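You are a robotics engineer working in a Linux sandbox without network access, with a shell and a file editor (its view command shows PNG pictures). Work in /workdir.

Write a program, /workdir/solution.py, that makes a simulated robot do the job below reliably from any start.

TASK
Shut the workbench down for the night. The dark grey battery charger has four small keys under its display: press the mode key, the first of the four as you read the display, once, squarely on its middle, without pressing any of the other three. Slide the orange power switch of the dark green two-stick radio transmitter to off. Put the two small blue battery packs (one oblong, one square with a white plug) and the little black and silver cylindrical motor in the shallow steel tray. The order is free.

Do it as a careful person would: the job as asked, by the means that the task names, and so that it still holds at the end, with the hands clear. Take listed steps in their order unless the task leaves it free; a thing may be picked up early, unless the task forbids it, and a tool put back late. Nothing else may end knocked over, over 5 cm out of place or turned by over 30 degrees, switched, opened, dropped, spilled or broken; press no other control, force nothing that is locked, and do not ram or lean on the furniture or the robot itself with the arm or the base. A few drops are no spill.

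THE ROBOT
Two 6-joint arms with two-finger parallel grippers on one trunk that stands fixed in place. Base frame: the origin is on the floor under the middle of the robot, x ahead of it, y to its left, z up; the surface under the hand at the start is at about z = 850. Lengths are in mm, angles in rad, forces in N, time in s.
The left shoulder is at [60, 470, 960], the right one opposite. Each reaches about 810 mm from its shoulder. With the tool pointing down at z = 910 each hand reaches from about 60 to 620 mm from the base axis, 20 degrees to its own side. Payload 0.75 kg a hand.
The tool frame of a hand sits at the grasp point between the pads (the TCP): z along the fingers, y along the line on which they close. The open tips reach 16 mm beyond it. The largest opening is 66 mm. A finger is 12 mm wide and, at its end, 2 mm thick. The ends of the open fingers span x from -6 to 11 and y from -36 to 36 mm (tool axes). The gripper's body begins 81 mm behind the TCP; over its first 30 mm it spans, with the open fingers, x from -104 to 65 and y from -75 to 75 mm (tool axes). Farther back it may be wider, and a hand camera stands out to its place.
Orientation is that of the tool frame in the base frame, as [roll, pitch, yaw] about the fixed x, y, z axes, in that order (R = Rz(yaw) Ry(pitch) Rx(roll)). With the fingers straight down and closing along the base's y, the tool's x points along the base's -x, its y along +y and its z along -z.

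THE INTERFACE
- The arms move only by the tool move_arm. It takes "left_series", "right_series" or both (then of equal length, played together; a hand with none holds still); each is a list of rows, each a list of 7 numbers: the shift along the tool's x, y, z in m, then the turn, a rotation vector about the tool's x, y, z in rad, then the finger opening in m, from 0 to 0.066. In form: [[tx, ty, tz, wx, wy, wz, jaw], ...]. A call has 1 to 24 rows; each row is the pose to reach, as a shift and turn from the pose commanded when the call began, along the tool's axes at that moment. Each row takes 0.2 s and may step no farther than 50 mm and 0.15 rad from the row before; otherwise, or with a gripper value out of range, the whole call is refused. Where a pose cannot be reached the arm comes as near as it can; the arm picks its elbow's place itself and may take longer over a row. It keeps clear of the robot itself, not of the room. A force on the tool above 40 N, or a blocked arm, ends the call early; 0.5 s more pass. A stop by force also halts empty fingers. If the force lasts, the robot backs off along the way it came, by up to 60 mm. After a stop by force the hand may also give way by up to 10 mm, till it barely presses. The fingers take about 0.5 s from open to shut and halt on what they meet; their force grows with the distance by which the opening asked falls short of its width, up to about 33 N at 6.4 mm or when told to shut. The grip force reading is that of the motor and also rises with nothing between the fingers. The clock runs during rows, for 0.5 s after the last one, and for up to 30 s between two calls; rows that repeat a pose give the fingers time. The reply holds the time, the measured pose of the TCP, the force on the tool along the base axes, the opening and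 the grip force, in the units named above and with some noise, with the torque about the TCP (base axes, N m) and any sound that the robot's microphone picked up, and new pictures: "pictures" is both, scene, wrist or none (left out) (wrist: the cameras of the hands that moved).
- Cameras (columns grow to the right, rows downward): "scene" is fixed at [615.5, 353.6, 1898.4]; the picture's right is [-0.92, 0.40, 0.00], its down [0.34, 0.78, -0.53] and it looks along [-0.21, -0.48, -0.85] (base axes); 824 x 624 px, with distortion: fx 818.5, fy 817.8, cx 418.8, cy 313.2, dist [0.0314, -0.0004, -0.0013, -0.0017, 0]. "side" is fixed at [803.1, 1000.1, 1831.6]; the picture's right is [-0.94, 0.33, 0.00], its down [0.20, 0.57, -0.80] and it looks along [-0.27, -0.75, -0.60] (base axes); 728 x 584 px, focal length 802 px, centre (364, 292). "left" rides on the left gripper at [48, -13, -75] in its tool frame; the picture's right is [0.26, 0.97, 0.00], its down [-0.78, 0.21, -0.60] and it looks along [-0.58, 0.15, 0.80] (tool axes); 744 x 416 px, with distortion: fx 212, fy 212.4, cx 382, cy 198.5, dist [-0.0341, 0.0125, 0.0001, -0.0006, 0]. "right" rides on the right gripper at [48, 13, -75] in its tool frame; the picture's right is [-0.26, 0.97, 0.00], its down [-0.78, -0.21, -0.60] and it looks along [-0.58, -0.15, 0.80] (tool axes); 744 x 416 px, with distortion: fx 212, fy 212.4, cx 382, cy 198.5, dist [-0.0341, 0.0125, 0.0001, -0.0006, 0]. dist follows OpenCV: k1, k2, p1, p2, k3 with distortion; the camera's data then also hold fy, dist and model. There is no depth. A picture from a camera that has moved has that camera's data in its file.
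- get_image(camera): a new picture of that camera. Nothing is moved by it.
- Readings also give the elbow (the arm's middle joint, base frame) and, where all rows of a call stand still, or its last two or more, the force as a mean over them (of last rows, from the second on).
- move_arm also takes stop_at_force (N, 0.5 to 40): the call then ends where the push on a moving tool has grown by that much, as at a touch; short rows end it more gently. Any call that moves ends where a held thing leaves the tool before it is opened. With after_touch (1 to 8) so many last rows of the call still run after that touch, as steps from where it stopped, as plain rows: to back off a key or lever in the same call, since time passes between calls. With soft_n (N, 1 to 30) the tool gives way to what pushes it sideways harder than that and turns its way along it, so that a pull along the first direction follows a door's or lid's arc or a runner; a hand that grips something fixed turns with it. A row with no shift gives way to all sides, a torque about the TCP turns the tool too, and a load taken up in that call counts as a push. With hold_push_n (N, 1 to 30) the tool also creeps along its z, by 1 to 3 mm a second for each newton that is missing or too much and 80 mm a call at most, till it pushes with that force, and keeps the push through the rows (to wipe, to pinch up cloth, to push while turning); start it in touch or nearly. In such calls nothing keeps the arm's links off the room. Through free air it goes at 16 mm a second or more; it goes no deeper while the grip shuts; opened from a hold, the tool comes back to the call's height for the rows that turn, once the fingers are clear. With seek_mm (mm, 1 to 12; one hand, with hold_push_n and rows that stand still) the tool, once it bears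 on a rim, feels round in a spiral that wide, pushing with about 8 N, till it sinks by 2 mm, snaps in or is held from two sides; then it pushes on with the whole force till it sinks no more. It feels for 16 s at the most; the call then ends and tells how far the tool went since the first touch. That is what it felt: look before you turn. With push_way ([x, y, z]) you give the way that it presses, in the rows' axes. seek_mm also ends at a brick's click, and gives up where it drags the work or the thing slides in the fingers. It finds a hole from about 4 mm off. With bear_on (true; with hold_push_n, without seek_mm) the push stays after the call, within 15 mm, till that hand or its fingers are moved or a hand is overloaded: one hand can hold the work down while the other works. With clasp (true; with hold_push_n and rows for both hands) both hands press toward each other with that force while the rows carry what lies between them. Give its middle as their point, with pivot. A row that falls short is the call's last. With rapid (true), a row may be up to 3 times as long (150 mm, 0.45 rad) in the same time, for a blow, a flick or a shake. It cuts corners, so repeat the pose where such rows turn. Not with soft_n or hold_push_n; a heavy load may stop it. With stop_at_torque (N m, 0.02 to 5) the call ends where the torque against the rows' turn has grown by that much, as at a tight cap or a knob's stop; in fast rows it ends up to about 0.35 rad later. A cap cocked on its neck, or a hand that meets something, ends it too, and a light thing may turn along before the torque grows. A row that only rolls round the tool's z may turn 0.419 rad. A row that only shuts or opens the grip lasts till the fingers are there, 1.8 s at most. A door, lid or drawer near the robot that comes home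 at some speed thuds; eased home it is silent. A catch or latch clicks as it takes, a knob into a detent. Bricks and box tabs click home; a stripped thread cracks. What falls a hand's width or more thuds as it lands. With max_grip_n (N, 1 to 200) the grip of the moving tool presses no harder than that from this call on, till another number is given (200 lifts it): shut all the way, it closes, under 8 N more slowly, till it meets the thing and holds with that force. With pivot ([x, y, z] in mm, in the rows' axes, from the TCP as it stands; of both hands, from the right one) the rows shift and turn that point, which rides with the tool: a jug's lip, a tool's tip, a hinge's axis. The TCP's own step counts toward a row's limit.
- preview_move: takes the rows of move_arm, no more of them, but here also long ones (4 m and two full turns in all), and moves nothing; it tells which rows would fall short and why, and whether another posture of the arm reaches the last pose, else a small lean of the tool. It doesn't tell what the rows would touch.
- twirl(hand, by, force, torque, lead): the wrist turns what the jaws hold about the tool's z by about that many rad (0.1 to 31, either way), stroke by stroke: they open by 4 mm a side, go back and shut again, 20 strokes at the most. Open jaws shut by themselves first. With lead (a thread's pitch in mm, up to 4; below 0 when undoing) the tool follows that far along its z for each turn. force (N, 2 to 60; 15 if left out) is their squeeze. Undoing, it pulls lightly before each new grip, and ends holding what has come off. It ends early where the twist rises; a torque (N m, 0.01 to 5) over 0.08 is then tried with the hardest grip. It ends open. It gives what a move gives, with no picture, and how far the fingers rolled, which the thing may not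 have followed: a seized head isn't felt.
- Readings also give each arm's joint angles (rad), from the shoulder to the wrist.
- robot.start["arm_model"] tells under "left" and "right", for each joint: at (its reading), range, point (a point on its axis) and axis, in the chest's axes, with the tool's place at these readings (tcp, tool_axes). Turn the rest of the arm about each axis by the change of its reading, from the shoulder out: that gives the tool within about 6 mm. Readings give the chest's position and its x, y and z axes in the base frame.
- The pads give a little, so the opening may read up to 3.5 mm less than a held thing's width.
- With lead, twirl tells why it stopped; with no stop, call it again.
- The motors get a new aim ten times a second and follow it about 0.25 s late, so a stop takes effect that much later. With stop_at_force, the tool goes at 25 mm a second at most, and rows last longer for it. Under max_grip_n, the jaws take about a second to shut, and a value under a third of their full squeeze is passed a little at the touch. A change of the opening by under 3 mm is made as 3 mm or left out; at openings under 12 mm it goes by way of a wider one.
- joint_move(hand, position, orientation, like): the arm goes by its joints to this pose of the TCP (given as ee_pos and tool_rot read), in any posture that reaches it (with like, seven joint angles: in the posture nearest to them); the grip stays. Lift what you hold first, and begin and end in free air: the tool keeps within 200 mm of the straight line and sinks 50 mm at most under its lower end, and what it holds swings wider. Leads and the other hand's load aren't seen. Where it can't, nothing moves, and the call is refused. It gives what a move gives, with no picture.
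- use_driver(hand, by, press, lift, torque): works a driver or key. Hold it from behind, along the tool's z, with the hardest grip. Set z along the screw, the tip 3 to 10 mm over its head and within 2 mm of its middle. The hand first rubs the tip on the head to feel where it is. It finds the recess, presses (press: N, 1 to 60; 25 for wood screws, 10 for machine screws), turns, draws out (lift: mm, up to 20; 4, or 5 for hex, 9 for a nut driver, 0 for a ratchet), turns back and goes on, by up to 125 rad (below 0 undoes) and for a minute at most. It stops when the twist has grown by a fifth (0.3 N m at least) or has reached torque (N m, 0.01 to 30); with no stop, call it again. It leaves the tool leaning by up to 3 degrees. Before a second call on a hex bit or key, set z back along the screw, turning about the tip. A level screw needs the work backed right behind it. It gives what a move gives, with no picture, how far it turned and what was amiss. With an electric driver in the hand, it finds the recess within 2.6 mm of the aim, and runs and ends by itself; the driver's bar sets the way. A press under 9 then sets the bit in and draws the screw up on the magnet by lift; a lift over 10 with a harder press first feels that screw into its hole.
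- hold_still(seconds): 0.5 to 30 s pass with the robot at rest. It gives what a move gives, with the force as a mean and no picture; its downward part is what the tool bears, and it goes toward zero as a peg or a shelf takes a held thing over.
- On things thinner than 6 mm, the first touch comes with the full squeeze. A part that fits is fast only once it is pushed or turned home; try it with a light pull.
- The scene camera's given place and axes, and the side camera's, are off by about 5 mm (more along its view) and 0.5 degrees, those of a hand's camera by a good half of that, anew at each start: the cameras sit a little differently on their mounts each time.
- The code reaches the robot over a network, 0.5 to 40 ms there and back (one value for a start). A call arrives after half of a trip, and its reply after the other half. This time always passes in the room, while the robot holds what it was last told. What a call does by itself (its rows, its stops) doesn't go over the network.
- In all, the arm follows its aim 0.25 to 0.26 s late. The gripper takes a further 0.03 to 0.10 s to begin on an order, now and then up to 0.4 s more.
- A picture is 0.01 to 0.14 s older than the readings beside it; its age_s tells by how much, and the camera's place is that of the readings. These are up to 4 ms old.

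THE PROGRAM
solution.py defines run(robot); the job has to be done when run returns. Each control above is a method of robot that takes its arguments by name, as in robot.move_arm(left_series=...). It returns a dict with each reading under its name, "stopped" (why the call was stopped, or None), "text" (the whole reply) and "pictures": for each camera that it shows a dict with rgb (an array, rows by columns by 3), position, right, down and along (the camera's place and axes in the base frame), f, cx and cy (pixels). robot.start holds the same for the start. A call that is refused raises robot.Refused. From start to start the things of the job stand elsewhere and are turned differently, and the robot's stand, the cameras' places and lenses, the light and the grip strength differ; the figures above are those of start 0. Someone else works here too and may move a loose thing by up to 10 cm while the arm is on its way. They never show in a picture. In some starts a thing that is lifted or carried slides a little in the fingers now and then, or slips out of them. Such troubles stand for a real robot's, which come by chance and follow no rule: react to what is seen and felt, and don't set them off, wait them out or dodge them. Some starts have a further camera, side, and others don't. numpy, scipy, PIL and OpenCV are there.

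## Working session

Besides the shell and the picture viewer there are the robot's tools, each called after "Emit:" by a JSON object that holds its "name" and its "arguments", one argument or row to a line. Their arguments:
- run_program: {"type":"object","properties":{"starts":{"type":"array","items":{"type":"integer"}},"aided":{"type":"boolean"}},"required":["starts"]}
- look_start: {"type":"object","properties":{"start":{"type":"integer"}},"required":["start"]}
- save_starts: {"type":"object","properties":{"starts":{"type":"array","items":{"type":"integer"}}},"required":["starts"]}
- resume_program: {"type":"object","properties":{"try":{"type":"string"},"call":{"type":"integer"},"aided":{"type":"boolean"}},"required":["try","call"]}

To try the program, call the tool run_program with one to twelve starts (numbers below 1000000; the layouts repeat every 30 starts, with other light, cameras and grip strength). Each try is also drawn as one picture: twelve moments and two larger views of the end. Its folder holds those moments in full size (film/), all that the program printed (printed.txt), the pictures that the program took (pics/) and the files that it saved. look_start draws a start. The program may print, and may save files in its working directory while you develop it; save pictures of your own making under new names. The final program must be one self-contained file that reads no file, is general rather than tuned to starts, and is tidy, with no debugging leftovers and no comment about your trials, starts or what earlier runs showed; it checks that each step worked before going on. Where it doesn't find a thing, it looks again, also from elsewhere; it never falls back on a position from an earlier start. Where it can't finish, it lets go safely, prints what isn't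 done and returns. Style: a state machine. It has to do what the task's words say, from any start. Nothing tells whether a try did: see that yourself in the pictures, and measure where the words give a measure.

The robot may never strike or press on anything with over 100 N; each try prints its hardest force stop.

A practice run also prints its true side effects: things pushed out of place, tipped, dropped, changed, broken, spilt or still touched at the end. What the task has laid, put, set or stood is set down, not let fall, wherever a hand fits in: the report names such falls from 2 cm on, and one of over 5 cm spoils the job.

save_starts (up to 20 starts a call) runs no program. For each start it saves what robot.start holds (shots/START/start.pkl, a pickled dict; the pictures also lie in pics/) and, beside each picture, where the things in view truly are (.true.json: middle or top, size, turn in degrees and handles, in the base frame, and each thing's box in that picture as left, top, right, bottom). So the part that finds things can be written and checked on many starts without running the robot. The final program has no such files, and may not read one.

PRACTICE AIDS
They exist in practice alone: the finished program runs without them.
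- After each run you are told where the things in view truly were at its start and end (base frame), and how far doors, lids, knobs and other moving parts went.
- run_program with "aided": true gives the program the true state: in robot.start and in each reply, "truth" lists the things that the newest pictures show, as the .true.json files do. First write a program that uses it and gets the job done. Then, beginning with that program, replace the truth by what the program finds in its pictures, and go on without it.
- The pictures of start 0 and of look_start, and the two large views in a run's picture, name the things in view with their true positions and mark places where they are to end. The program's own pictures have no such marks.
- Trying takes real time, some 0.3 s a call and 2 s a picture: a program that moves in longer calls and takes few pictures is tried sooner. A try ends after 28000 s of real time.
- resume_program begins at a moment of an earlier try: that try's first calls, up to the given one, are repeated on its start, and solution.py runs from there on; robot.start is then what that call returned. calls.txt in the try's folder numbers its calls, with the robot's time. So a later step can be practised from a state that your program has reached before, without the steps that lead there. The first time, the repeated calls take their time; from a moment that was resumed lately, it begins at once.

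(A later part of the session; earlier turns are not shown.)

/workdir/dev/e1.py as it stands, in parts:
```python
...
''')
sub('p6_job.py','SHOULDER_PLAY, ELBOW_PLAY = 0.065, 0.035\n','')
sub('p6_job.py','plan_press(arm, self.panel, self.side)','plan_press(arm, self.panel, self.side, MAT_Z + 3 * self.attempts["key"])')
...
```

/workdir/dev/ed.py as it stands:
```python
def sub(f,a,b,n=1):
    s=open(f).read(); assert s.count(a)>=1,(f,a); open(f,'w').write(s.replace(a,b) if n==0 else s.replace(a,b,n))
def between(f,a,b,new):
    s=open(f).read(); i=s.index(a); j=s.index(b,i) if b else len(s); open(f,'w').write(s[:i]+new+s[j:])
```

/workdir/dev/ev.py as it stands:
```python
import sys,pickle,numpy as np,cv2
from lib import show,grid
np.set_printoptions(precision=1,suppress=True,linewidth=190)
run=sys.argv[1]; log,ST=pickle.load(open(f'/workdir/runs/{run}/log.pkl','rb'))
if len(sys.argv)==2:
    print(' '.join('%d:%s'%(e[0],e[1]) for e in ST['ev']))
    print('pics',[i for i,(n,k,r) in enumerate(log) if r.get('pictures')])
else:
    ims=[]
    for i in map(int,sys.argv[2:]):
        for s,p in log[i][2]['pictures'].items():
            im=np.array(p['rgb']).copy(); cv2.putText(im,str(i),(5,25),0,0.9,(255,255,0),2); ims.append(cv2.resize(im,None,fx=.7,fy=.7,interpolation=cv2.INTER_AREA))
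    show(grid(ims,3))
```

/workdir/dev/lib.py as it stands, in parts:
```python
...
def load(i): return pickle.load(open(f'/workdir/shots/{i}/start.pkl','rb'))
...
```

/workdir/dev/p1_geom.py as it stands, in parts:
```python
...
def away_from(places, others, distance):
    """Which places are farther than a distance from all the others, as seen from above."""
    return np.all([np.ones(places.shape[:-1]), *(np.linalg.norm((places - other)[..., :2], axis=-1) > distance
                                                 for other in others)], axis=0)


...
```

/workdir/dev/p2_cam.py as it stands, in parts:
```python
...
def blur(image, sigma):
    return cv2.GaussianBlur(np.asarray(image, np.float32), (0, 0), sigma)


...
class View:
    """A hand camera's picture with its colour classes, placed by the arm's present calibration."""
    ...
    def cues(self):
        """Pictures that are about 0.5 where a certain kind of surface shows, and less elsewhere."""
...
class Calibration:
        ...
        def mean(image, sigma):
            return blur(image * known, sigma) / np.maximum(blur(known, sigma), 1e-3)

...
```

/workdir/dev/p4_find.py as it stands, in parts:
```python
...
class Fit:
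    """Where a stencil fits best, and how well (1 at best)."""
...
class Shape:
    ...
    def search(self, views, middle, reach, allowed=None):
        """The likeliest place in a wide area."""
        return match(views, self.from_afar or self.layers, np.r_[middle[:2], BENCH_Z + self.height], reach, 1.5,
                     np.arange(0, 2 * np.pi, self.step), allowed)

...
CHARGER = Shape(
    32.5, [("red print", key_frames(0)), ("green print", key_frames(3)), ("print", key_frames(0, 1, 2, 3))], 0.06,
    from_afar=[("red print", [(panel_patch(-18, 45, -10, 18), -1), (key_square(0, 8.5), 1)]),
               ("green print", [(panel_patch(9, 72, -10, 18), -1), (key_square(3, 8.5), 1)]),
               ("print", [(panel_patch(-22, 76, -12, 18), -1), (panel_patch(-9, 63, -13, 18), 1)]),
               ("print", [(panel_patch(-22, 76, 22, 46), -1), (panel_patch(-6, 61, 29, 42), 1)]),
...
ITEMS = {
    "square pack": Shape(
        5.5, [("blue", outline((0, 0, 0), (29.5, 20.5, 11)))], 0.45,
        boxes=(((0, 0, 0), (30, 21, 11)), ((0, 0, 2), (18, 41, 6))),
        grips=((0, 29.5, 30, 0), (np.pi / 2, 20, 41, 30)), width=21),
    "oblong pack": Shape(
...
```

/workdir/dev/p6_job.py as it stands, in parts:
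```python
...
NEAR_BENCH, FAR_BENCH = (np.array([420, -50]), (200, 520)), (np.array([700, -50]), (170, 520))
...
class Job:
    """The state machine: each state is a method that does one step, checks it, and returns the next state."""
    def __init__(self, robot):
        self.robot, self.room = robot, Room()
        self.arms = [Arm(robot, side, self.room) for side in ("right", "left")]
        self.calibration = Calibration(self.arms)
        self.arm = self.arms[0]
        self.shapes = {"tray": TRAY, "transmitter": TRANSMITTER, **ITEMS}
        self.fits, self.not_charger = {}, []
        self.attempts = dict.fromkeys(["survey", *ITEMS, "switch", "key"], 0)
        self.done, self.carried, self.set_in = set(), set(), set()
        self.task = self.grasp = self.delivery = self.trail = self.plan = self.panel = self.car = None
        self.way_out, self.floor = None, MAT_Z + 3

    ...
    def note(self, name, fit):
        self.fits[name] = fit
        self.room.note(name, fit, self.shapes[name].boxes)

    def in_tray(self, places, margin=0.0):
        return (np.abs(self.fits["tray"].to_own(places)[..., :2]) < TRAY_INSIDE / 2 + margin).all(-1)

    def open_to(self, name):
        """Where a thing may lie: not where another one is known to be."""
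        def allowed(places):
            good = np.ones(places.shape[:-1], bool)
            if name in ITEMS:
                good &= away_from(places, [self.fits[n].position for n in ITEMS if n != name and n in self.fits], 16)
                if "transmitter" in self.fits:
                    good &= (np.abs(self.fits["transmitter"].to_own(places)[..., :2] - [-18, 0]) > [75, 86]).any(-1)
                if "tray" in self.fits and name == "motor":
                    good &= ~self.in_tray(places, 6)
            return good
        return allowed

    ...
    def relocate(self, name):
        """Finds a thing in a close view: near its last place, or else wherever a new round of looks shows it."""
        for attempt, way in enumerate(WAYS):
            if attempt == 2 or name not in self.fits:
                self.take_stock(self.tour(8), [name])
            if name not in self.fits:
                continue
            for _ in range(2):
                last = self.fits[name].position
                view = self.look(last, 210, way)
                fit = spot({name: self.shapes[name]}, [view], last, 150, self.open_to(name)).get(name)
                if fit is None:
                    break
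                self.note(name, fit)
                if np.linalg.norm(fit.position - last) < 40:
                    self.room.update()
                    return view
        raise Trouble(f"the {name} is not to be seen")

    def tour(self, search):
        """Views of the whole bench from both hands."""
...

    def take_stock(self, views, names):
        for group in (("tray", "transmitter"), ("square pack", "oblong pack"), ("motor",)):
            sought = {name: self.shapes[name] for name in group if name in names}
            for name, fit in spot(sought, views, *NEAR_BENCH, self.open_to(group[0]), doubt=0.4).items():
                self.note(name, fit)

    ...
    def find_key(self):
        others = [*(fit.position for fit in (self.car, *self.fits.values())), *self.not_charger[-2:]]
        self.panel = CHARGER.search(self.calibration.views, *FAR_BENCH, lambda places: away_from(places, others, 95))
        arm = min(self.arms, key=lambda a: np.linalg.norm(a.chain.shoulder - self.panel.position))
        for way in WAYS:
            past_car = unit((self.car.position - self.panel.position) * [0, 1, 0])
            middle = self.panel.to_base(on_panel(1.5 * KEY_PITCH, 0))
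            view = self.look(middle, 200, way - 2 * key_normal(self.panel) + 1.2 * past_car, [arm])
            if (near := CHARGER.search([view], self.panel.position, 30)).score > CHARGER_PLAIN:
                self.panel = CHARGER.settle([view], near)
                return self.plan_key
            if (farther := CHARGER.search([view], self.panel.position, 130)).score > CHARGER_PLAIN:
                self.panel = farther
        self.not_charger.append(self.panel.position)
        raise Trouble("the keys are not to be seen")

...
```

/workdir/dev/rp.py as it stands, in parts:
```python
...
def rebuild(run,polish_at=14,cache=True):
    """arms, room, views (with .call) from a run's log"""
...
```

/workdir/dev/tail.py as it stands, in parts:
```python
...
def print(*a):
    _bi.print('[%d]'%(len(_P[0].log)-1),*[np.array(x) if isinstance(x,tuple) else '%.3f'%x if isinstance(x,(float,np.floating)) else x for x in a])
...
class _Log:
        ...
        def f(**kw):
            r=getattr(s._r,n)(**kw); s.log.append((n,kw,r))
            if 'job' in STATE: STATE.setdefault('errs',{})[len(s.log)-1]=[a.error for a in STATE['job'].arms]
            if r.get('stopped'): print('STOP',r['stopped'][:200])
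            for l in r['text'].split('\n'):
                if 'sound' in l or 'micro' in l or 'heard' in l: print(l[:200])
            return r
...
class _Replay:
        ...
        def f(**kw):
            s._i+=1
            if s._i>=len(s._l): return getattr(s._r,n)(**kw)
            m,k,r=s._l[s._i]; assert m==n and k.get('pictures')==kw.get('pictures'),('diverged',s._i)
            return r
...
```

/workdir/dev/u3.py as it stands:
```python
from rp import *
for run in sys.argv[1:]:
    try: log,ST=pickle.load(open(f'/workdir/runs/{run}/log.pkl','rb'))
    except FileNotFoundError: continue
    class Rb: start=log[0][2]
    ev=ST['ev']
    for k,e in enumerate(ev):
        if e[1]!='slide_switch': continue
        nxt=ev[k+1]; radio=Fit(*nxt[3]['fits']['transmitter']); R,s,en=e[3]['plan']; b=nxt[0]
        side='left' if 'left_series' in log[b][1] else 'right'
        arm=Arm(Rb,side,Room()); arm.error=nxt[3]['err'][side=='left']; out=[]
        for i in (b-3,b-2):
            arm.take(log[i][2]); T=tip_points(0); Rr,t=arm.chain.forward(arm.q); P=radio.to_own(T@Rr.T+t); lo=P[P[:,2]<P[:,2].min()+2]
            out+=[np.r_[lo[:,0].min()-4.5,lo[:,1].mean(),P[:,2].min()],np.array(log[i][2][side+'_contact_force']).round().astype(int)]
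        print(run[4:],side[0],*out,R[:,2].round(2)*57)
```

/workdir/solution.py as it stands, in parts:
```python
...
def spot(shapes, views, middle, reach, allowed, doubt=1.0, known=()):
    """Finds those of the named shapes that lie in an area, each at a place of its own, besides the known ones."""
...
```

Emit:
{"name": "run_program", "arguments": {
  "starts": [116,117,118,119,92,139]
}}

```text
start 116: the program ran to its end; ended at 331 s after 107 calls; force stops 0; side effects: none; picture: runs/071_start116/film.png
truly, at the start (base frame, mm): charger mode key middle [759.0, -212.0, 883.0], slid to -0.0 (shut 0.0, open 1.0); radio power switch middle [406.0, 64.0, 892.0], slid to 10.0 (shut 0.0, open 10.0); flat battery pack middle [307.0, -297.0, 856.0], turned 126.0 degrees; steel parts tray top [420.0, -166.0, 852.0], turned -90.0 degrees; small battery pack middle [269.0, -97.0, 855.0], turned -82.0 degrees; brushless motor middle [275.0, -380.0, 858.0], turned -141.0 degrees; charger minus key middle [761.0, -230.0, 883.0], slid to -0.0 (shut 0.0, open 1.0); charger plus key middle [764.0, -248.0, 883.0], slid to -0.0 (shut 0.0, open 1.0); charger start key middle [766.0, -265.0, 883.0], slid to -0.0 (shut 0.0, open 1.0); steering tie rod middle [566.0, -332.0, 957.0], turned to -0.0 degrees (shut 0.0, open 30.0); front right wheel middle [581.0, -280.0, 966.0], turned to -0.0 degrees (shut 0.0, open 360.0); steel parts tray middle [420.0, -166.0, 860.0], turned -90.0 degrees; front left wheel middle [581.0, -382.0, 938.0], turned to -0.0 degrees (shut 0.0, open 360.0); cream pack balance plug middle [656.0, -276.0, 988.0], turned -35.0 degrees; battery strap middle [675.0, -268.0, 1003.0], turned to 180.0 degrees (shut 0.0, open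 180.0); crawler chassis middle [663.0, -331.0, 967.0], turned -90.0 degrees
truly, at the end (base frame, mm): charger mode key middle [759.0, -212.0, 883.0], slid to -0.0 (shut 0.0, open 1.0); radio power switch middle [394.0, 64.0, 892.0], slid to -0.0 (shut 0.0, open 10.0); flat battery pack middle [413.0, -139.0, 858.0], turned 142.0 degrees; steel parts tray top [420.0, -166.0, 852.0], turned -90.0 degrees; small battery pack middle [415.0, -197.0, 857.0], turned -6.0 degrees; brushless motor middle [433.0, -165.0, 860.0], turned -141.0 degrees; charger minus key middle [761.0, -230.0, 883.0], slid to -0.0 (shut 0.0, open 1.0); charger plus key middle [764.0, -248.0, 883.0], slid to -0.0 (shut 0.0, open 1.0); charger start key middle [766.0, -265.0, 883.0], slid to -0.0 (shut 0.0, open 1.0); front left wheel middle [581.0, -382.0, 938.0], turned to -0.0 degrees (shut 0.0, open 360.0); steering tie rod middle [566.0, -332.0, 957.0], turned to -0.0 degrees (shut 0.0, open 30.0); charge lead socket middle [594.0, -484.0, 857.0], turned 49.0 degrees
truly, parts that move: charger mode key slides from 0 (shut) to 1 (open) mm: -0 at the start, -0 to 1.2 on the way, -0 at the end; radio power switch slides from 0 (shut) to 10 (open) mm: 10 at the start, -0 to 10 on the way, -0 at the end; charger minus key slides from 0 (shut) to 1 (open) mm: -0 at the start, -0 to -0 on the way, -0 at the end; charger plus key slides from 0 (shut) to 1 (open) mm: -0 at the start, -0 to -0 on the way, -0 at the end; charger start key slides from 0 (shut) to 1 (open) mm: -0 at the start, -0 to -0 on the way, -0 at the end; steering tie rod turns from 0 (shut) to 30 (open) degrees: -0 at the start, -0 to -0 on the way, -0 at the end; front right wheel turns from 0 (shut) to 360 (open) degrees: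 -0 at the start, -0 to -0 on the way, -0 at the end; front left wheel turns from 0 (shut) to 360 (open) degrees: -0 at the start, -0 to -0 on the way, -0 at the end
[67] in tray mot 0.64 obl 0.87 squ 0.80
[70] knob [-28.2  -0.2]
[91] knob [-38.   -0.1]
[100] panel [ 759.8 -217.1  882.1] 9 0.28
[100] aim [-0.5 -0.3 17.3] [ 50 -32  48 -95  73 -56]
[101] heard: click
[101] press [-0.2 -1.3 -0.4]
[106] in tray mot 0.64 obl 0.86 squ 0.80
[107] The workbench is shut down.
[107] cpu 77 mem 510

start 117: the program ran to its end; ended at 346 s after 113 calls; force stops 0; side effects: none; picture: runs/071_start117/film.png
truly, at the start (base frame, mm): charger mode key middle [758.0, -312.0, 883.0], slid to -0.0 (shut 0.0, open 1.0); radio power switch middle [406.0, 182.0, 892.0], slid to 10.0 (shut 0.0, open 10.0); flat battery pack middle [290.0, -219.0, 856.0], turned -25.0 degrees; steel parts tray top [420.0, -48.0, 852.0], turned -90.0 degrees; small battery pack middle [280.0, 6.0, 855.0], turned 165.0 degrees; brushless motor middle [348.0, -117.0, 858.0], turned -148.0 degrees; charger minus key middle [761.0, -330.0, 883.0], slid to -0.0 (shut 0.0, open 1.0); charger plus key middle [764.0, -348.0, 883.0], slid to -0.0 (shut 0.0, open 1.0); charger start key middle [766.0, -366.0, 883.0], slid to -0.0 (shut 0.0, open 1.0); steering stick middle [434.0, 136.0, 913.0], turned to 0.0 degrees (shut 0.0, open 25.0); throttle stick middle [434.0, 228.0, 913.0], turned to -0.0 degrees (shut 0.0, open 25.0); radio transmitter middle [434.0, 182.0, 869.0], turned -90.0 degrees; steel parts tray middle [420.0, -48.0, 860.0], turned -90.0 degrees; front left wheel middle [581.0, -482.0, 938.0], turned to -0.0 degrees (shut 0.0, open 360.0); cleaning brush middle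 [580.0, 252.0, 867.0], turned -10.0 degrees; charge lead socket middle [594.0, -584.0, 857.0], turned 49.0 degrees
truly, at the end (base frame, mm): charger mode key middle [758.0, -312.0, 883.0], slid to -0.0 (shut 0.0, open 1.0); radio power switch middle [393.0, 182.0, 892.0], slid to -0.0 (shut 0.0, open 10.0); flat battery pack middle [428.0, -76.0, 858.0], turned -41.0 degrees; steel parts tray top [420.0, -48.0, 852.0], turned -90.0 degrees; small battery pack middle [415.0, -17.0, 857.0], turned -165.0 degrees; brushless motor middle [402.0, -53.0, 860.0], turned -88.0 degrees; charger minus key middle [761.0, -330.0, 883.0], slid to -0.0 (shut 0.0, open 1.0); charger plus key middle [764.0, -348.0, 883.0], slid to -0.0 (shut 0.0, open 1.0); charger start key middle [766.0, -366.0, 883.0], slid to -0.0 (shut 0.0, open 1.0); front left wheel middle [581.0, -482.0, 938.0], turned to -0.0 degrees (shut 0.0, open 360.0); front right wheel middle [581.0, -380.0, 966.0], turned to -0.0 degrees (shut 0.0, open 360.0); charge lead socket middle [594.0, -584.0, 857.0], turned 49.0 degrees; motor lead middle [592.0, -537.0, 856.0], turned -90.0 degrees
truly, parts that move: charger mode key slides from 0 (shut) to 1 (open) mm: -0 at the start, -0 to 1.2 on the way, -0 at the end; radio power switch slides from 0 (shut) to 10 (open) mm: 10 at the start, -0 to 10 on the way, -0 at the end; charger minus key slides from 0 (shut) to 1 (open) mm: -0 at the start, -0 to -0 on the way, -0 at the end; charger plus key slides from 0 (shut) to 1 (open) mm: -0 at the start, -0 to -0 on the way, -0 at the end; charger start key slides from 0 (shut) to 1 (open) mm: -0 at the start, -0 to -0 on the way, -0 at the end; steering stick turns from 0 (shut) to 25 (open) degrees: 0 at the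 start, 0 to 0 on the way, -0 at the end; throttle stick turns from 0 (shut) to 25 (open) degrees: -0 at the start, -0 to -0 on the way, -0 at the end; front left wheel turns from 0 (shut) to 360 (open) degrees: -0 at the start, -0 to -0 on the way, -0 at the end
[73] in tray obl 0.85 mot 0.62 squ 0.76
[76] knob [-28.    0.2]
[91] knob [-38.2   0. ]
[104] panel [ 760.2 -314.   882. ] 8 0.25
[105] aim [ 0.4  0.4 15.5] [ 39 -42  63 -94  77 -31]
[106] heard: click
[106] press [ 0.2 -0.1 -2.4]
[111] in tray obl 0.88 mot 0.61 squ 0.77
[113] The workbench is shut down.
[113] cpu 79 mem 501

start 118: the program ran to its end; ended at 364 s after 122 calls; force stops 0; side effects: none; picture: runs/071_start118/film.png
truly, at the start (base frame, mm): charger mode key middle [758.0, -262.0, 883.0], slid to -0.0 (shut 0.0, open 1.0); radio power switch middle [406.0, 107.0, 892.0], slid to 10.0 (shut 0.0, open 10.0); flat battery pack middle [331.0, -290.0, 856.0], turned -27.0 degrees; steel parts tray top [420.0, -123.0, 852.0], turned -90.0 degrees; small battery pack middle [286.0, 79.0, 855.0], turned 88.0 degrees; brushless motor middle [309.0, -196.0, 858.0], turned 119.0 degrees; charger minus key middle [761.0, -280.0, 883.0], slid to -0.0 (shut 0.0, open 1.0); charger plus key middle [764.0, -298.0, 883.0], slid to -0.0 (shut 0.0, open 1.0); charger start key middle [766.0, -316.0, 883.0], slid to -0.0 (shut 0.0, open 1.0); steering stick middle [434.0, 61.0, 913.0], turned to 0.0 degrees (shut 0.0, open 25.0); throttle stick middle [434.0, 153.0, 913.0], turned to -0.0 degrees (shut 0.0, open 25.0); radio transmitter middle [434.0, 107.0, 869.0], turned -90.0 degrees; steel parts tray middle [420.0, -123.0, 860.0], turned -90.0 degrees; front right wheel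 middle [581.0, -330.0, 966.0], turned to -0.0 degrees (shut 0.0, open 360.0); cleaning brush middle [580.0, 177.0, 867.0], turned -10.0 degrees; cream pack balance plug middle [656.0, -326.0, 988.0], turned -35.0 degrees
truly, at the end (base frame, mm): charger mode key middle [758.0, -262.0, 883.0], slid to -0.0 (shut 0.0, open 1.0); radio power switch middle [394.0, 107.0, 892.0], slid to -0.0 (shut 0.0, open 10.0); flat battery pack middle [418.0, -89.0, 858.0], turned -41.0 degrees; steel parts tray top [420.0, -123.0, 852.0], turned -90.0 degrees; small battery pack middle [426.0, -159.0, 857.0], turned -165.0 degrees; brushless motor middle [431.0, -123.0, 860.0], turned 120.0 degrees; charger minus key middle [761.0, -280.0, 883.0], slid to -0.0 (shut 0.0, open 1.0); charger plus key middle [764.0, -298.0, 883.0], slid to -0.0 (shut 0.0, open 1.0); charger start key middle [766.0, -316.0, 883.0], slid to -0.0 (shut 0.0, open 1.0); front left wheel middle [581.0, -432.0, 938.0], turned to -0.0 degrees (shut 0.0, open 360.0); charge lead socket middle [594.0, -534.0, 857.0], turned 49.0 degrees; motor lead middle [592.0, -487.0, 856.0], turned -90.0 degrees
truly, parts that move: charger mode key slides from 0 (shut) to 1 (open) mm: -0 at the start, -0 to 1.2 on the way, -0 at the end; radio power switch slides from 0 (shut) to 10 (open) mm: 10 at the start, -0 to 10 on the way, -0 at the end; charger minus key slides from 0 (shut) to 1 (open) mm: -0 at the start, -0 to -0 on the way, -0 at the end; charger plus key slides from 0 (shut) to 1 (open) mm: -0 at the start, -0 to -0 on the way, -0 at the end; charger start key slides from 0 (shut) to 1 (open) mm: -0 at the start, -0 to -0 on the way, -0 at the end; steering stick turns from 0 (shut) to 25 (open) degrees: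 0 at the start, 0 to 0 on the way, 0 at the end; throttle stick turns from 0 (shut) to 25 (open) degrees: -0 at the start, -0 to -0 on the way, 0 at the end; front right wheel turns from 0 (shut) to 360 (open) degrees: -0 at the start, -0 to -0 on the way, -0 at the end
[76] in tray mot 0.65 obl 0.89 squ 0.81
[79] knob [-28.8   0.5]
[99] knob [-38.2   0.2]
[110] panel [ 764.2 -262.9  882.3] 8 0.31
[110] aim [ 0.  -0.1 17.8] [ 45 -36  54 -94  75 -37]
[111] heard: click
[111] press [-1.1 -0.6 -1.6]
[118] in tray mot 0.65 obl 0.86 squ 0.78
[122] The workbench is shut down.
[122] cpu 76 mem 513

start 119: the program ran to its end; ended at 341 s after 110 calls; force stops 0; side effects: none; picture: runs/071_start119/film.png
truly, at the start (base frame, mm): charger mode key middle [759.0, -212.0, 883.0], slid to -0.0 (shut 0.0, open 1.0); radio power switch middle [406.0, 47.0, 892.0], slid to 10.0 (shut 0.0, open 10.0); flat battery pack middle [291.0, -100.0, 856.0], turned 66.0 degrees; steel parts tray top [420.0, -183.0, 852.0], turned -90.0 degrees; small battery pack middle [253.0, -220.0, 855.0], turned 172.0 degrees; brushless motor middle [519.0, -255.0, 858.0], turned 39.0 degrees; charger minus key middle [761.0, -230.0, 883.0], slid to -0.0 (shut 0.0, open 1.0); charger plus key middle [764.0, -248.0, 883.0], slid to -0.0 (shut 0.0, open 1.0); charger start key middle [766.0, -265.0, 883.0], slid to -0.0 (shut 0.0, open 1.0); throttle stick middle [434.0, 93.0, 913.0], turned to -0.0 degrees (shut 0.0, open 25.0); steering stick middle [434.0, 1.0, 913.0], turned to 0.0 degrees (shut 0.0, open 25.0); radio transmitter middle [434.0, 47.0, 869.0], turned -90.0 degrees; steel parts tray middle [420.0, -183.0, 860.0], turned -90.0 degrees; front right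 wheel middle [581.0, -280.0, 966.0], turned to -0.0 degrees (shut 0.0, open 360.0); right steering knuckle middle [581.0, -290.0, 963.0], turned to 0.0 degrees (shut 0.0, open 28.0); steering tie rod middle [566.0, -332.0, 957.0], turned to -0.0 degrees (shut 0.0, open 30.0)
truly, at the end (base frame, mm): charger mode key middle [759.0, -212.0, 883.0], slid to -0.0 (shut 0.0, open 1.0); radio power switch middle [394.0, 47.0, 892.0], slid to -0.0 (shut 0.0, open 10.0); flat battery pack middle [412.0, -210.0, 858.0], turned 51.0 degrees; steel parts tray top [420.0, -183.0, 852.0], turned -90.0 degrees; small battery pack middle [426.0, -152.0, 857.0], turned 172.0 degrees; brushless motor middle [439.0, -188.0, 860.0], turned 38.0 degrees; charger minus key middle [761.0, -230.0, 883.0], slid to -0.0 (shut 0.0, open 1.0); charger plus key middle [764.0, -248.0, 883.0], slid to -0.0 (shut 0.0, open 1.0); charger start key middle [766.0, -265.0, 883.0], slid to -0.0 (shut 0.0, open 1.0); front left wheel middle [581.0, -382.0, 938.0], turned to -0.0 degrees (shut 0.0, open 360.0); steering tie rod middle [566.0, -332.0, 957.0], turned to -0.0 degrees (shut 0.0, open 30.0); steering servo arm middle [573.0, -334.0, 962.0], turned to 0.0 degrees (shut 0.0, open 30.0); charge lead socket middle [594.0, -484.0, 857.0], turned 49.0 degrees
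truly, parts that move: charger mode key slides from 0 (shut) to 1 (open) mm: -0 at the start, -0 to 1.2 on the way, -0 at the end; radio power switch slides from 0 (shut) to 10 (open) mm: 10 at the start, -0 to 10 on the way, -0 at the end; charger minus key slides from 0 (shut) to 1 (open) mm: -0 at the start, -0 to -0 on the way, -0 at the end; charger plus key slides from 0 (shut) to 1 (open) mm: -0 at the start, -0 to -0 on the way, -0 at the end; charger start key slides from 0 (shut) to 1 (open) mm: -0 at the start, -0 to -0 on the way, -0 at the end; throttle stick turns from 0 (shut) to 25 (open) degrees: -0 at the start, -0.1 to -0 on the way, -0.1 at the end; steering stick turns from 0 (shut) to 25 (open) degrees: 0 at the start, 0 to 0 on the way, -0 at the end; front right wheel turns from 0 (shut) to 360 (open) degrees: -0 at the start, -0 to -0 on the way, -0 at the end
[67] in tray obl 0.87 squ 0.80 mot 0.63
[70] knob [-28.5  -0.2]
[92] knob [-38.   0.]
[103] panel [ 764.4 -214.8  882.7] 8 0.34
[103] aim [-0.1  0.5 15.7] [ 50 -31  46 -95  70 -58]
[104] heard: click
[104] press [ 0.8  0.6 -0.2]
[109] in tray obl 0.88 squ 0.80 mot 0.62
[110] The workbench is shut down.
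[110] cpu 76 mem 499

start 92: the program ran to its end; ended at 337 s after 109 calls; force stops 0; side effects: none; picture: runs/071_start92/film.png
truly, at the start (base frame, mm): charger mode key middle [759.0, -262.0, 883.0], slid to -0.0 (shut 0.0, open 1.0); radio power switch middle [406.0, 2.0, 892.0], slid to 10.0 (shut 0.0, open 10.0); flat battery pack middle [323.0, -234.0, 856.0], turned -21.0 degrees; steel parts tray top [420.0, -228.0, 852.0], turned -90.0 degrees; small battery pack middle [262.0, -201.0, 855.0], turned 31.0 degrees; brushless motor middle [526.0, -358.0, 858.0], turned 16.0 degrees; charger minus key middle [761.0, -280.0, 883.0], slid to -0.0 (shut 0.0, open 1.0); charger plus key middle [764.0, -298.0, 883.0], slid to -0.0 (shut 0.0, open 1.0); charger start key middle [766.0, -315.0, 883.0], slid to -0.0 (shut 0.0, open 1.0); steel parts tray middle [420.0, -228.0, 860.0], turned -90.0 degrees; front right wheel middle [581.0, -330.0, 966.0], turned to -0.0 degrees (shut 0.0, open 360.0); steering tie rod middle [566.0, -382.0, 957.0], turned to -0.0 degrees (shut 0.0, open 30.0); steering stick middle [434.0, -44.0, 913.0], turned to 0.0 degrees (shut 0.0, open 25.0); front left wheel middle [581.0, -432.0, 938.0], turned to -0.0 degrees (shut 0.0, open 360.0); cream pack balance plug middle [656.0, -326.0, 988.0], turned -35.0 degrees; pickup body shell middle [689.0, 405.0, 888.0], turned -90.0 degrees
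truly, at the end (base frame, mm): charger mode key middle [759.0, -262.0, 883.0], slid to -0.0 (shut 0.0, open 1.0); radio power switch middle [393.0, 2.0, 892.0], slid to -0.0 (shut 0.0, open 10.0); flat battery pack middle [417.0, -194.0, 858.0], turned -36.0 degrees; steel parts tray top [420.0, -228.0, 852.0], turned -90.0 degrees; small battery pack middle [426.0, -258.0, 857.0], turned 16.0 degrees; brushless motor middle [440.0, -221.0, 860.0], turned 90.0 degrees; charger minus key middle [761.0, -280.0, 883.0], slid to -0.0 (shut 0.0, open 1.0); charger plus key middle [764.0, -298.0, 883.0], slid to -0.0 (shut 0.0, open 1.0); charger start key middle [766.0, -315.0, 883.0], slid to -0.0 (shut 0.0, open 1.0); front left wheel middle [581.0, -432.0, 938.0], turned to -0.0 degrees (shut 0.0, open 360.0); steering tie rod middle [566.0, -382.0, 957.0], turned to -0.0 degrees (shut 0.0, open 30.0); charge lead socket middle [594.0, -534.0, 857.0], turned 49.0 degrees
truly, parts that move: charger mode key slides from 0 (shut) to 1 (open) mm: -0 at the start, -0 to 1.2 on the way, -0 at the end; radio power switch slides from 0 (shut) to 10 (open) mm: 10 at the start, -0 to 10 on the way, -0 at the end; charger minus key slides from 0 (shut) to 1 (open) mm: -0 at the start, -0 to -0 on the way, -0 at the end; charger plus key slides from 0 (shut) to 1 (open) mm: -0 at the start, -0 to -0 on the way, -0 at the end; charger start key slides from 0 (shut) to 1 (open) mm: -0 at the start, -0 to -0 on the way, -0 at the end; front right wheel turns from 0 (shut) to 360 (open) degrees: -0 at the start, -0 to -0 on the way, -0 at the end; steering tie rod turns from 0 (shut) to 30 (open) degrees: -0 at the start, -0 to -0 on the way, -0 at the end; steering stick turns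 from 0 (shut) to 25 (open) degrees: 0 at the start, 0 to 0 on the way, 0 at the end
[68] in tray squ 0.82 mot 0.65 obl 0.89
[71] knob [-28.5   0. ]
[90] knob [-38.5   0.1]
[101] panel [ 766.5 -259.1  882.1] 8 0.41
[102] aim [ 0.6  0.3 15.7] [ 44 -38  57 -92  68 -58]
[103] heard: click
[103] press [ 1.3  0.2 -0.2]
[108] in tray squ 0.81 mot 0.65 obl 0.84
[109] The workbench is shut down.
[109] cpu 77 mem 502

start 139: the program ran to its end; ended at 353 s after 115 calls; force stops 0; side effects: none; picture: runs/071_start139/film.png
truly, at the start (base frame, mm): charger mode key middle [759.0, -362.0, 883.0], slid to -0.0 (shut 0.0, open 1.0); radio power switch middle [406.0, 116.0, 892.0], slid to 10.0 (shut 0.0, open 10.0); flat battery pack middle [310.0, -54.0, 856.0], turned -15.0 degrees; steel parts tray top [420.0, -114.0, 852.0], turned -90.0 degrees; small battery pack middle [276.0, 1.0, 855.0], turned 169.0 degrees; brushless motor middle [503.0, -187.0, 858.0], turned 11.0 degrees; charger plus key middle [764.0, -398.0, 883.0], slid to -0.0 (shut 0.0, open 1.0); charger start key middle [766.0, -415.0, 883.0], slid to -0.0 (shut 0.0, open 1.0); steering stick middle [434.0, 70.0, 913.0], turned to 0.0 degrees (shut 0.0, open 25.0); throttle stick middle [434.0, 162.0, 913.0], turned to -0.0 degrees (shut 0.0, open 25.0); radio transmitter middle [434.0, 116.0, 869.0], turned -90.0 degrees; steel parts tray middle [420.0, -114.0, 860.0], turned -90.0 degrees; cleaning brush middle [580.0, 186.0, 867.0], turned -10.0 degrees; front left wheel middle [581.0, -532.0, 938.0], turned to -0.0 degrees (shut 0.0, open 360.0)
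truly, at the end (base frame, mm): charger mode key middle [759.0, -362.0, 883.0], slid to -0.0 (shut 0.0, open 1.0); radio power switch middle [394.0, 116.0, 892.0], slid to -0.0 (shut 0.0, open 10.0); flat battery pack middle [431.0, -84.0, 858.0], turned -90.0 degrees; steel parts tray top [420.0, -114.0, 852.0], turned -90.0 degrees; small battery pack middle [414.0, -144.0, 857.0], turned 169.0 degrees; brushless motor middle [438.0, -116.0, 860.0], turned 81.0 degrees; front left wheel middle [581.0, -532.0, 938.0], turned to -0.0 degrees (shut 0.0, open 360.0); front right wheel middle [581.0, -430.0, 966.0], turned to -0.0 degrees (shut 0.0, open 360.0); charge lead socket middle [594.0, -634.0, 857.0], turned 49.0 degrees; motor lead middle [593.0, -587.0, 856.0], turned -90.0 degrees
truly, parts that move: charger mode key slides from 0 (shut) to 1 (open) mm: -0 at the start, -0 to 1.2 on the way, -0 at the end; radio power switch slides from 0 (shut) to 10 (open) mm: 10 at the start, -0 to 10 on the way, -0 at the end; charger plus key slides from 0 (shut) to 1 (open) mm: -0 at the start, -0 to -0 on the way, -0 at the end; charger start key slides from 0 (shut) to 1 (open) mm: -0 at the start, -0 to -0 on the way, -0 at the end; steering stick turns from 0 (shut) to 25 (open) degrees: 0 at the start, 0 to 0 on the way, 0 at the end; throttle stick turns from 0 (shut) to 25 (open) degrees: -0 at the start, -0 to -0 on the way, 0 at the end; front left wheel turns from 0 (shut) to 360 (open) degrees: -0 at the start, -0 to -0 on the way, -0 at the end; front right wheel turns from 0 (shut) to 360 (open) degrees: -0 at the start, -0 to -0 on the way, -0 at the end
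[60] moved motor
[60] motor: it is no longer where it was
[77] in tray squ 0.80 obl 0.89 mot 0.63
[80] knob [-28.2   0. ]
[96] knob [-38.   0.]
[105] panel [ 764.1 -359.7  883.9] 8 0.36
[107] aim [-0.6 -0.6 13.1] [ 33 -41  62 -94  83 -31]
[108] heard: click
[108] press [-0.5 -0.5 -0.3]
[113] in tray squ 0.82 obl 0.87 mot 0.63
[115] The workbench is shut down.
[115] cpu 83 mem 514
```

```bash
cd /workdir/dev; mkdir -p old/v71; cp p[1-6]_*.py old/v71; sed -i 's/for i in (b-3,b-2):/for i in (b-5,b-4,b-3,b-2):/; s/,np.array(log\[i\]\[2\]\[side+._contact_force.\]).round().astype(int)\]/]/' u3.py; python u3.py $(cd ../runs; ls -d 071_*)
```

```text
start116 l [-9.4  0.2  5.4] [-16.4  -0.7   4.5] [-24.7   0.2   2.4] [-39.3   0.6   4.1] [  4.   -8.  -56.4]
start117 l [-9.4  0.3  5. ] [-17.    0.7   2.5] [-22.7   0.3   2.5] [-40.6   0.9   3.7] [  0.   0. -57.]
start118 l [-9.7 -0.5  6.1] [-16.4   1.    0.7] [-23.5   0.8   3.9] [-40.    1.7   4.5] [  0.   0. -57.]
start119 l [-10.2  -0.8   6.8] [-16.8   0.6   4.9] [-23.2   0.1   2.8] [-39.9   0.8   3.8] [  4.   -8.  -56.4]
start139 l [-9.7  0.   6.7] [-17.9   0.8   0.7] [-22.   -0.1   1.7] [-39.8   1.3   3.9] [  0.   0. -57.]
start92 l [-10.1   0.1   6.9] [-16.5  -0.    2.7] [-23.5  -0.2   3.1] [-39.6   1.1   3.8] [ 16.   -7.4 -54.1]
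```

Emit:
{"name": "save_starts", "arguments": {
  "starts": [200,201,202,203,204,205,206,207,208,209,210,211,212,213,214,215,216,217,218,219]
}}

```text
shots/200: start.pkl, pics/000_scene.true.json, pics/000_right.true.json, pics/000_left.true.json, pics/000_side.true.json
shots/201: start.pkl, pics/000_scene.true.json, pics/000_right.true.json, pics/000_left.true.json, pics/000_side.true.json
shots/202: start.pkl, pics/000_scene.true.json, pics/000_right.true.json, pics/000_left.true.json, pics/000_side.true.json
shots/203: start.pkl, pics/000_scene.true.json, pics/000_right.true.json, pics/000_left.true.json, pics/000_side.true.json
shots/204: start.pkl, pics/000_scene.true.json, pics/000_right.true.json, pics/000_left.true.json, pics/000_side.true.json
shots/205: start.pkl, pics/000_scene.true.json, pics/000_right.true.json, pics/000_left.true.json, pics/000_side.true.json
shots/206: start.pkl, pics/000_scene.true.json, pics/000_right.true.json, pics/000_left.true.json, pics/000_side.true.json
shots/207: start.pkl, pics/000_scene.true.json, pics/000_right.true.json, pics/000_left.true.json, pics/000_side.true.json
shots/208: start.pkl, pics/000_scene.true.json, pics/000_right.true.json, pics/000_left.true.json, pics/000_side.true.json
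shots/209: start.pkl, pics/000_scene.true.json, pics/000_right.true.json, pics/000_left.true.json, pics/000_side.true.json
shots/210: start.pkl, pics/000_scene.true.json, pics/000_right.true.json, pics/000_left.true.json, pics/000_side.true.json
shots/211: start.pkl, pics/000_scene.true.json, pics/000_right.true.json, pics/000_left.true.json, pics/000_side.true.json
shots/212: start.pkl, pics/000_scene.true.json, pics/000_right.true.json, pics/000_left.true.json, pics/000_side.true.json
shots/213: start.pkl, pics/000_scene.true.json, pics/000_right.true.json, pics/000_left.true.json, pics/000_side.true.json
shots/214: start.pkl, pics/000_scene.true.json, pics/000_right.true.json, pics/000_left.true.json, pics/000_side.true.json
shots/215: start.pkl, pics/000_scene.true.json, pics/000_right.true.json, pics/000_left.true.json, pics/000_side.true.json
shots/216: start.pkl, pics/000_scene.true.json, pics/000_right.true.json, pics/000_left.true.json, pics/000_side.true.json
shots/217: start.pkl, pics/000_scene.true.json, pics/000_right.true.json, pics/000_left.true.json, pics/000_side.true.json
shots/218: start.pkl, pics/000_scene.true.json, pics/000_right.true.json, pics/000_left.true.json, pics/000_side.true.json
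shots/219: start.pkl, pics/000_scene.true.json, pics/000_right.true.json, pics/000_left.true.json, pics/000_side.true.json
```

```bash
ls /workdir/shots | tr '\n' ' '; ls /workdir/shots/200 /workdir/shots/200/pics; df -h /workdir | tail -1
```

```text
0 1 10 11 12 13 14 15 16 17 18 19 2 20 200 201 202 203 204 205 206 207 208 209 21 210 211 212 213 214 215 216 217 218 219 22 23 24 25 26 27 28 29 3 30 31 32 33 34 35 36 37 38 39 4 5 6 7 8 9 /workdir/shots/200:
pics
start.pkl

/workdir/shots/200/pics:
000_left.json
000_left.png
000_left.true.json
000_right.json
000_right.png
000_right.true.json
000_scene.json
000_scene.png
000_scene.true.json
000_side.json
000_side.png
000_side.true.json
/dev/vda        252G  8.5G   73G  11% /
```

```bash
cd /workdir/dev; cat > u5.py <<'E'
import glob,cv2,numpy as np,os,re
def stat(d):
    o=[]
    for s in ('right','left'):
        im=cv2.imread(f'{d}/pics/000_{s}.png')[:,:,::-1].astype(np.float32); b=cv2.GaussianBlur(im,(0,0),2); L=np.log(b+4)
        w,c=L[...,0]-L[...,1],L[...,2]-L[...,1]; m=cv2.erode(((w>0.2)&(np.abs(c)<0.3)&(L[...,0]>3.4)).astype('u1'),np.ones((9,9)))>0
        g=im[...,1]; noise=np.median(np.abs(g-cv2.blur(g,(3,3)))[m]); lap=np.abs(g-cv2.GaussianBlur(g,(0,0),1.0)); lap2=np.abs(g-cv2.GaussianBlur(g,(0,0),3)); e=lap2>np.percentile(lap2,99)
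        o+=[np.median(b[...,0][m]),np.median(w[m]),np.median(c[m]),noise,lap[e].mean()/lap2[e].mean()]
    return o
ran={int(d.split('start')[1]):d for d in sorted(glob.glob('/workdir/runs/0[5-9]*_start*')) if int(d.split('/')[-1][:3])>=57 and os.path.exists(d+'/pics/000_left.png')}
A=np.array([stat(d) for d in ran.values()]); np.set_printoptions(precision=2,suppress=True,linewidth=150)
print(len(A),'R warm cool noise sharp (right, left)');print(A.min(0));print(A.max(0))
lo=np.minimum(A.min(0)[:5],A.min(0)[5:]);hi=np.maximum(A.max(0)[:5],A.max(0)[5:])
for d in sorted(glob.glob('/workdir/shots/*'),key=lambda d:int(d.split('/')[-1])):
    n=int(d.split('/')[-1])
    if n<30 or n in ran: continue
    s=np.array(stat(d)); z=(s-A.mean(0))/A.std(0)
    if np.abs(z).max()>2: print(n,s,'z %.1f'%np.abs(z).max(),np.abs(z).argmax())
E
python u5.py
```

```text
37 R warm cool noise sharp (right, left)
[82.22  0.64 -0.07  0.44  0.27 95.42  0.59 -0.08  0.44  0.26]
[155.5    0.81   0.06   1.33   0.52 162.4    0.78   0.04   1.33   0.5 ]
34 [137.02   0.76  -0.03   0.56   0.51 110.15   0.62  -0.02   0.44   0.34] z 2.1 4
36 [119.68   0.76  -0.01   0.56   0.35 172.06   0.69  -0.01   0.67   0.34] z 2.6 5
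201 [142.37   0.72  -0.01   1.33   0.52 148.18   0.76   0.02   1.     0.32] z 2.3 3
203 [132.79   0.74  -0.05   1.33   0.3  138.27   0.72  -0.02   0.56   0.32] z 2.3 3
208 [149.92   0.72  -0.     1.22   0.35 112.22   0.59   0.     0.67   0.31] z 2.4 6
212 [125.48   0.75  -0.02   0.78   0.29  90.46   0.6   -0.01   1.     0.36] z 2.2 6
213 [119.     0.82  -0.02   1.22   0.3  140.13   0.73  -0.01   0.56   0.36] z 2.4 1
214 [157.95   0.74  -0.03   0.67   0.52 100.37   0.57   0.02   0.56   0.4 ] z 2.9 6
215 [149.07   0.75  -0.02   1.33   0.37 133.61   0.73  -0.01   0.89   0.34] z 2.3 3
216 [126.54   0.72   0.02   1.11   0.41 132.4    0.63   0.05   1.11   0.35] z 3.0 7
217 [165.47   0.75  -0.02   0.89   0.38 143.82   0.71   0.     0.89   0.37] z 2.5 0
```

```bash
cd /workdir/dev; cat > u6.py <<'E'
from rp import *
rows={}
for run in sys.argv[1:]:
    try: log,ST=pickle.load(open(f'/workdir/runs/{run}/log.pkl','rb'))
    except FileNotFoundError: continue
    ev=ST['ev']
    def add(k,v): rows.setdefault(k,[]).append((round(v,2),run[9:]))
    e=[e for e in ev if e[1]=='check_tray'][0]
    for n in ('tray','transmitter',*ITEMS): add('survey '+n,e[3]['fits'].get(n,(0,0,0))[2])
    for e in ev:
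        if e[1] in('hover','take_hold'): add(e[1]+' '+e[2],e[3]['fits'][e[2]][2])
        if e[1]=='slide_switch': add('radio',e[3]['fits']['transmitter'][2])
        if e[1]=='plan_key': add('panel far',e[3]['panel'][2])
        if e[1]=='press_key': add('panel near',e[3]['panel'][2])
    add('tray',min(e[3]['fits']['tray'][2] for e in ev if 'tray' in e[3]['fits']))
    for n in ITEMS: add('end '+n,ev[-1][3]['fits'][n][2])
for k,v in sorted(rows.items()): v.sort(); print('%-22s'%k,'med',v[len(v)//2][0],' '.join('%s:%s'%x for x in v[:5]))
E
python u6.py $(cd ../runs; ls -d 06[678]_* 07[01]_*)
```

```text
end motor              med 0.62 0.17:102 0.54:97 0.56:85 0.57:68 0.58:100
end oblong pack        med 0.88 0.84:92 0.86:64 0.86:107 0.86:116 0.86:118
end square pack        med 0.81 0.76:85 0.77:100 0.77:117 0.78:107 0.78:118
hover motor            med 0.55 0.41:64 0.42:139 0.45:63 0.46:69 0.46:117
hover oblong pack      med 0.85 0.77:112 0.81:101 0.82:118 0.82:95 0.82:63
hover square pack      med 0.76 0.72:85 0.74:64 0.74:117 0.74:119 0.75:100
panel far              med 0.16 0.08:64 0.09:85 0.1:100 0.1:96 0.1:97
panel near             med 0.31 0.19:85 0.2:64 0.2:100 0.2:112 0.24:96
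radio                  med 0.52 0.43:109 0.46:113 0.46:114 0.46:97 0.48:85
survey motor           med 0.36 0.26:96 0.28:92 0.29:139 0.31:85 0.32:119
survey oblong pack     med 0.79 0.69:85 0.74:64 0.74:81 0.74:91 0.75:116
survey square pack     med 0.76 0.57:108 0.6:103 0.69:113 0.7:116 0.7:91
survey transmitter     med 0.41 0.35:91 0.35:97 0.38:104 0.38:114 0.38:96
survey tray            med 0.77 0.68:95 0.71:106 0.73:103 0.75:118 0.75:91
take_hold motor        med 0.61 0.47:69 0.49:91 0.49:92 0.5:139 0.51:63
take_hold oblong pack  med 0.91 0.74:64 0.75:63 0.78:107 0.84:102 0.86:112
take_hold square pack  med 0.8 0.75:97 0.76:68 0.77:103 0.77:116 0.78:114
tray                   med 0.77 0.68:95 0.71:106 0.73:103 0.75:118 0.75:91
```

```bash
cd /workdir/dev; cat > u7.py <<'E'
from rp import *
for run in sys.argv[1:]:
    try: arms,room,V,TT,log,ST=rebuild(run)
    except FileNotFoundError: continue
    ev=ST['ev']; e=[e for e in ev if e[1]=='check_tray'][0]; sv=[v for v in V if v.call<=e[0]]
    class J: fits={n:Fit(*f) for n,f in e[3]['fits'].items()}
    J.in_tray=lambda p,m=0:Job.in_tray(J,p,m); al=Job.open_to(J,'motor'); m=J.fits['motor']; S=ITEMS['motor']
    a=S.search(sv,*NEAR_BENCH,al); b=S.search(sv,*NEAR_BENCH,lambda p:al(p)&away_from(p,[m.position],30))
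    k=[e for e in ev if e[1]=='plan_key'][0]; P=Fit(*k[3]['panel']); f=[e for e in ev if e[1]=='find_key'][0]
    cv=[v for v in V if f[0]<v.call<=k[0]]
    print(run[9:],'motor %.2f other %.2f'%(a.score,b.score),b.position[:2].round(),'| panel',*['%.2f'%CHARGER.search([v],P.position,30).score for v in cv],flush=True)
    View.cues.cache_clear()
E
export OMP_NUM_THREADS=1; python u7.py $(cd ../runs; ls -d 06[67]_* 068_start10[012]) > out/a.txt & python u7.py $(cd ../runs; ls -d 068_start10[345] 07[01]_*) > out/b.txt; wait; cat out/a.txt out/b.txt
```

```text
60 motor 0.43 other 0.29 [ 560. -536.] | panel 0.36
63 motor 0.42 other 0.29 [ 572. -336.] | panel 0.33
64 motor 0.41 other 0.28 [ 576. -332.] | panel 0.25
68 motor 0.33 other 0.26 [ 616. -488.] | panel 0.35
69 motor 0.39 other 0.26 [ 530. -282.] | panel 0.34
81 motor 0.42 other 0.28 [ 596. -292.] | panel 0.34
85 motor 0.41 other 0.29 [ 567. -530.] | panel 0.23
108 motor 0.46 other 0.32 [ 620. -414.] | panel 0.34
113 motor 0.46 other 0.29 [ 620. -455.] | panel 0.33
91 motor 0.38 other 0.26 [285. -65.] | panel 0.32
95 motor 0.37 other 0.26 [ 573. -377.] | panel 0.33
96 motor 0.41 other 0.28 [ 578. -374.] | panel 0.30
97 motor 0.44 other 0.32 [ 578. -324.] | panel 0.26
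100 motor 0.47 other 0.32 [ 560. -569.] | panel 0.24
101 motor 0.37 other 0.29 [ 564. -569.] | panel 0.28
102 motor 0.44 other 0.31 [ 564. -569.] | panel 0.32
103 motor 0.41 other 0.30 [ 574. -372.] | panel 0.21
104 motor 0.42 other 0.27 [ 592. -464.] | panel 0.35
105 motor 0.43 other 0.28 [ 608. -550.] | panel 0.32
106 motor 0.44 other 0.27 [ 568. -376.] | panel 0.33
107 motor 0.44 other 0.33 [ 561. -569.] | panel 0.31
109 motor 0.42 other 0.29 [ 579. -424.] | panel 0.33
110 motor 0.41 other 0.34 [ 579. -324.] | panel 0.35
112 motor 0.45 other 0.27 [ 596. -276.] | panel 0.34
114 motor 0.45 other 0.32 [ 567. -569.] | panel 0.34
116 motor 0.44 other 0.27 [ 597. -288.] | panel 0.35
117 motor 0.41 other 0.27 [ 576. -376.] | panel 0.28
118 motor 0.45 other 0.30 [ 567. -569.] | panel 0.24
119 motor 0.40 other 0.30 [ 602. -286.] | panel 0.35
139 motor 0.39 other 0.30 [ 578. -556.] | panel 0.33
92 motor 0.40 other 0.29 [ 572. -569.] | panel 0.31
```

```bash
cd /workdir/dev; python - <<'E'
from ed import *
f='p6_job.py'
sub(f,"self.fits, self.not_charger = {}, []","self.fits, self.in_vain = {}, {name: [] for name in (*self.shapes, \"charger\")}")
sub(f,"*self.not_charger[-2:]]",'*self.in_vain["charger"][-2:]]')
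sub(f,"self.not_charger.append(",'self.in_vain["charger"].append(')
sub(f,'''            if attempt == 2 or name not in self.fits:
                self.take_stock(self.tour(8), [name])
''','''            if attempt == 2 and name in self.fits:
                self.in_vain[name].append(self.fits[name].position)
            if attempt == 2 or name not in self.fits:
                self.take_stock(self.tour(8), [name], self.in_vain[name][-2:])
''')
sub(f,'''    def take_stock(self, views, names):
''','''    def take_stock(self, views, names, ruled_out=()):
''')
sub(f,"spot(sought, views, *NEAR_BENCH, self.open_to(group[0]), doubt=0.4)","spot(sought, views, *NEAR_BENCH, self.open_to(group[0], ruled_out), doubt=0.4)")
sub(f,'''    def open_to(self, name):
        """Where a thing may lie: not where another one is known to be."""
        def allowed(places):
            good = np.ones(places.shape[:-1], bool)
''','''    def open_to(self, name, ruled_out=()):
        """Where a thing may lie: not where another one is known to be."""
        def allowed(places):
            good = away_from(places, ruled_out, 50)
''')
E
awk 'length>120' p[1-6]_*.py; grep -n "not_charger" *.py | head; ./mkr 071_start118 0; sed -i '$d' ../solution.py; cat >> ../solution.py <<'E'
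RESUME=('071_start118',28); MAXREC=7
_done=set()
def _hook(name,cond,act):
    f=getattr(Job,name)
    def g(s):
        if name not in _done and cond(s): _done.add(name); act(s); print('HOOK',name)
        return f(s)
    g.__name__=name; setattr(Job,name,g)
def _m(s): s.fits['motor']=Fit(np.array([567,-569,857.5]),0,0.3)
def _t(s):
    t=s.fits['tray']; s.note('tray',Fit(t.position+[30,-55,0],t.yaw,t.score))
def _r(s):
    t=s.fits['transmitter']; s.fits['transmitter']=Fit(t.position+[0,30,0],t.yaw,t.score); s.plan=(s.plan[0],s.plan[1]+[0,30,0],s.plan[2]+[0,30,0])
_hook('find_item',lambda s:s.task=='motor',_m)
_hook('carry',lambda s:s.task=='square pack',_t)
_hook('slide_switch',lambda s:True,_r)
E
python ev.py 071_start118 | cut -c1-200
```

```text
0:choose 0:survey 29:check_tray 30:choose 30:find_item 31:hover 32:take_hold 36:carry 37:set_down 41:check_tray 45:choose 45:find_item 50:hover 53:take_hold 58:carry 59:set_down 63:check_tray 64:choos
pics [0, 6, 7, 10, 13, 14, 15, 16, 19, 20, 23, 26, 27, 28, 29, 30, 31, 32, 37, 45, 50, 53, 59, 64, 65, 66, 71, 76, 79, 86, 99, 102, 109, 110, 118]
```

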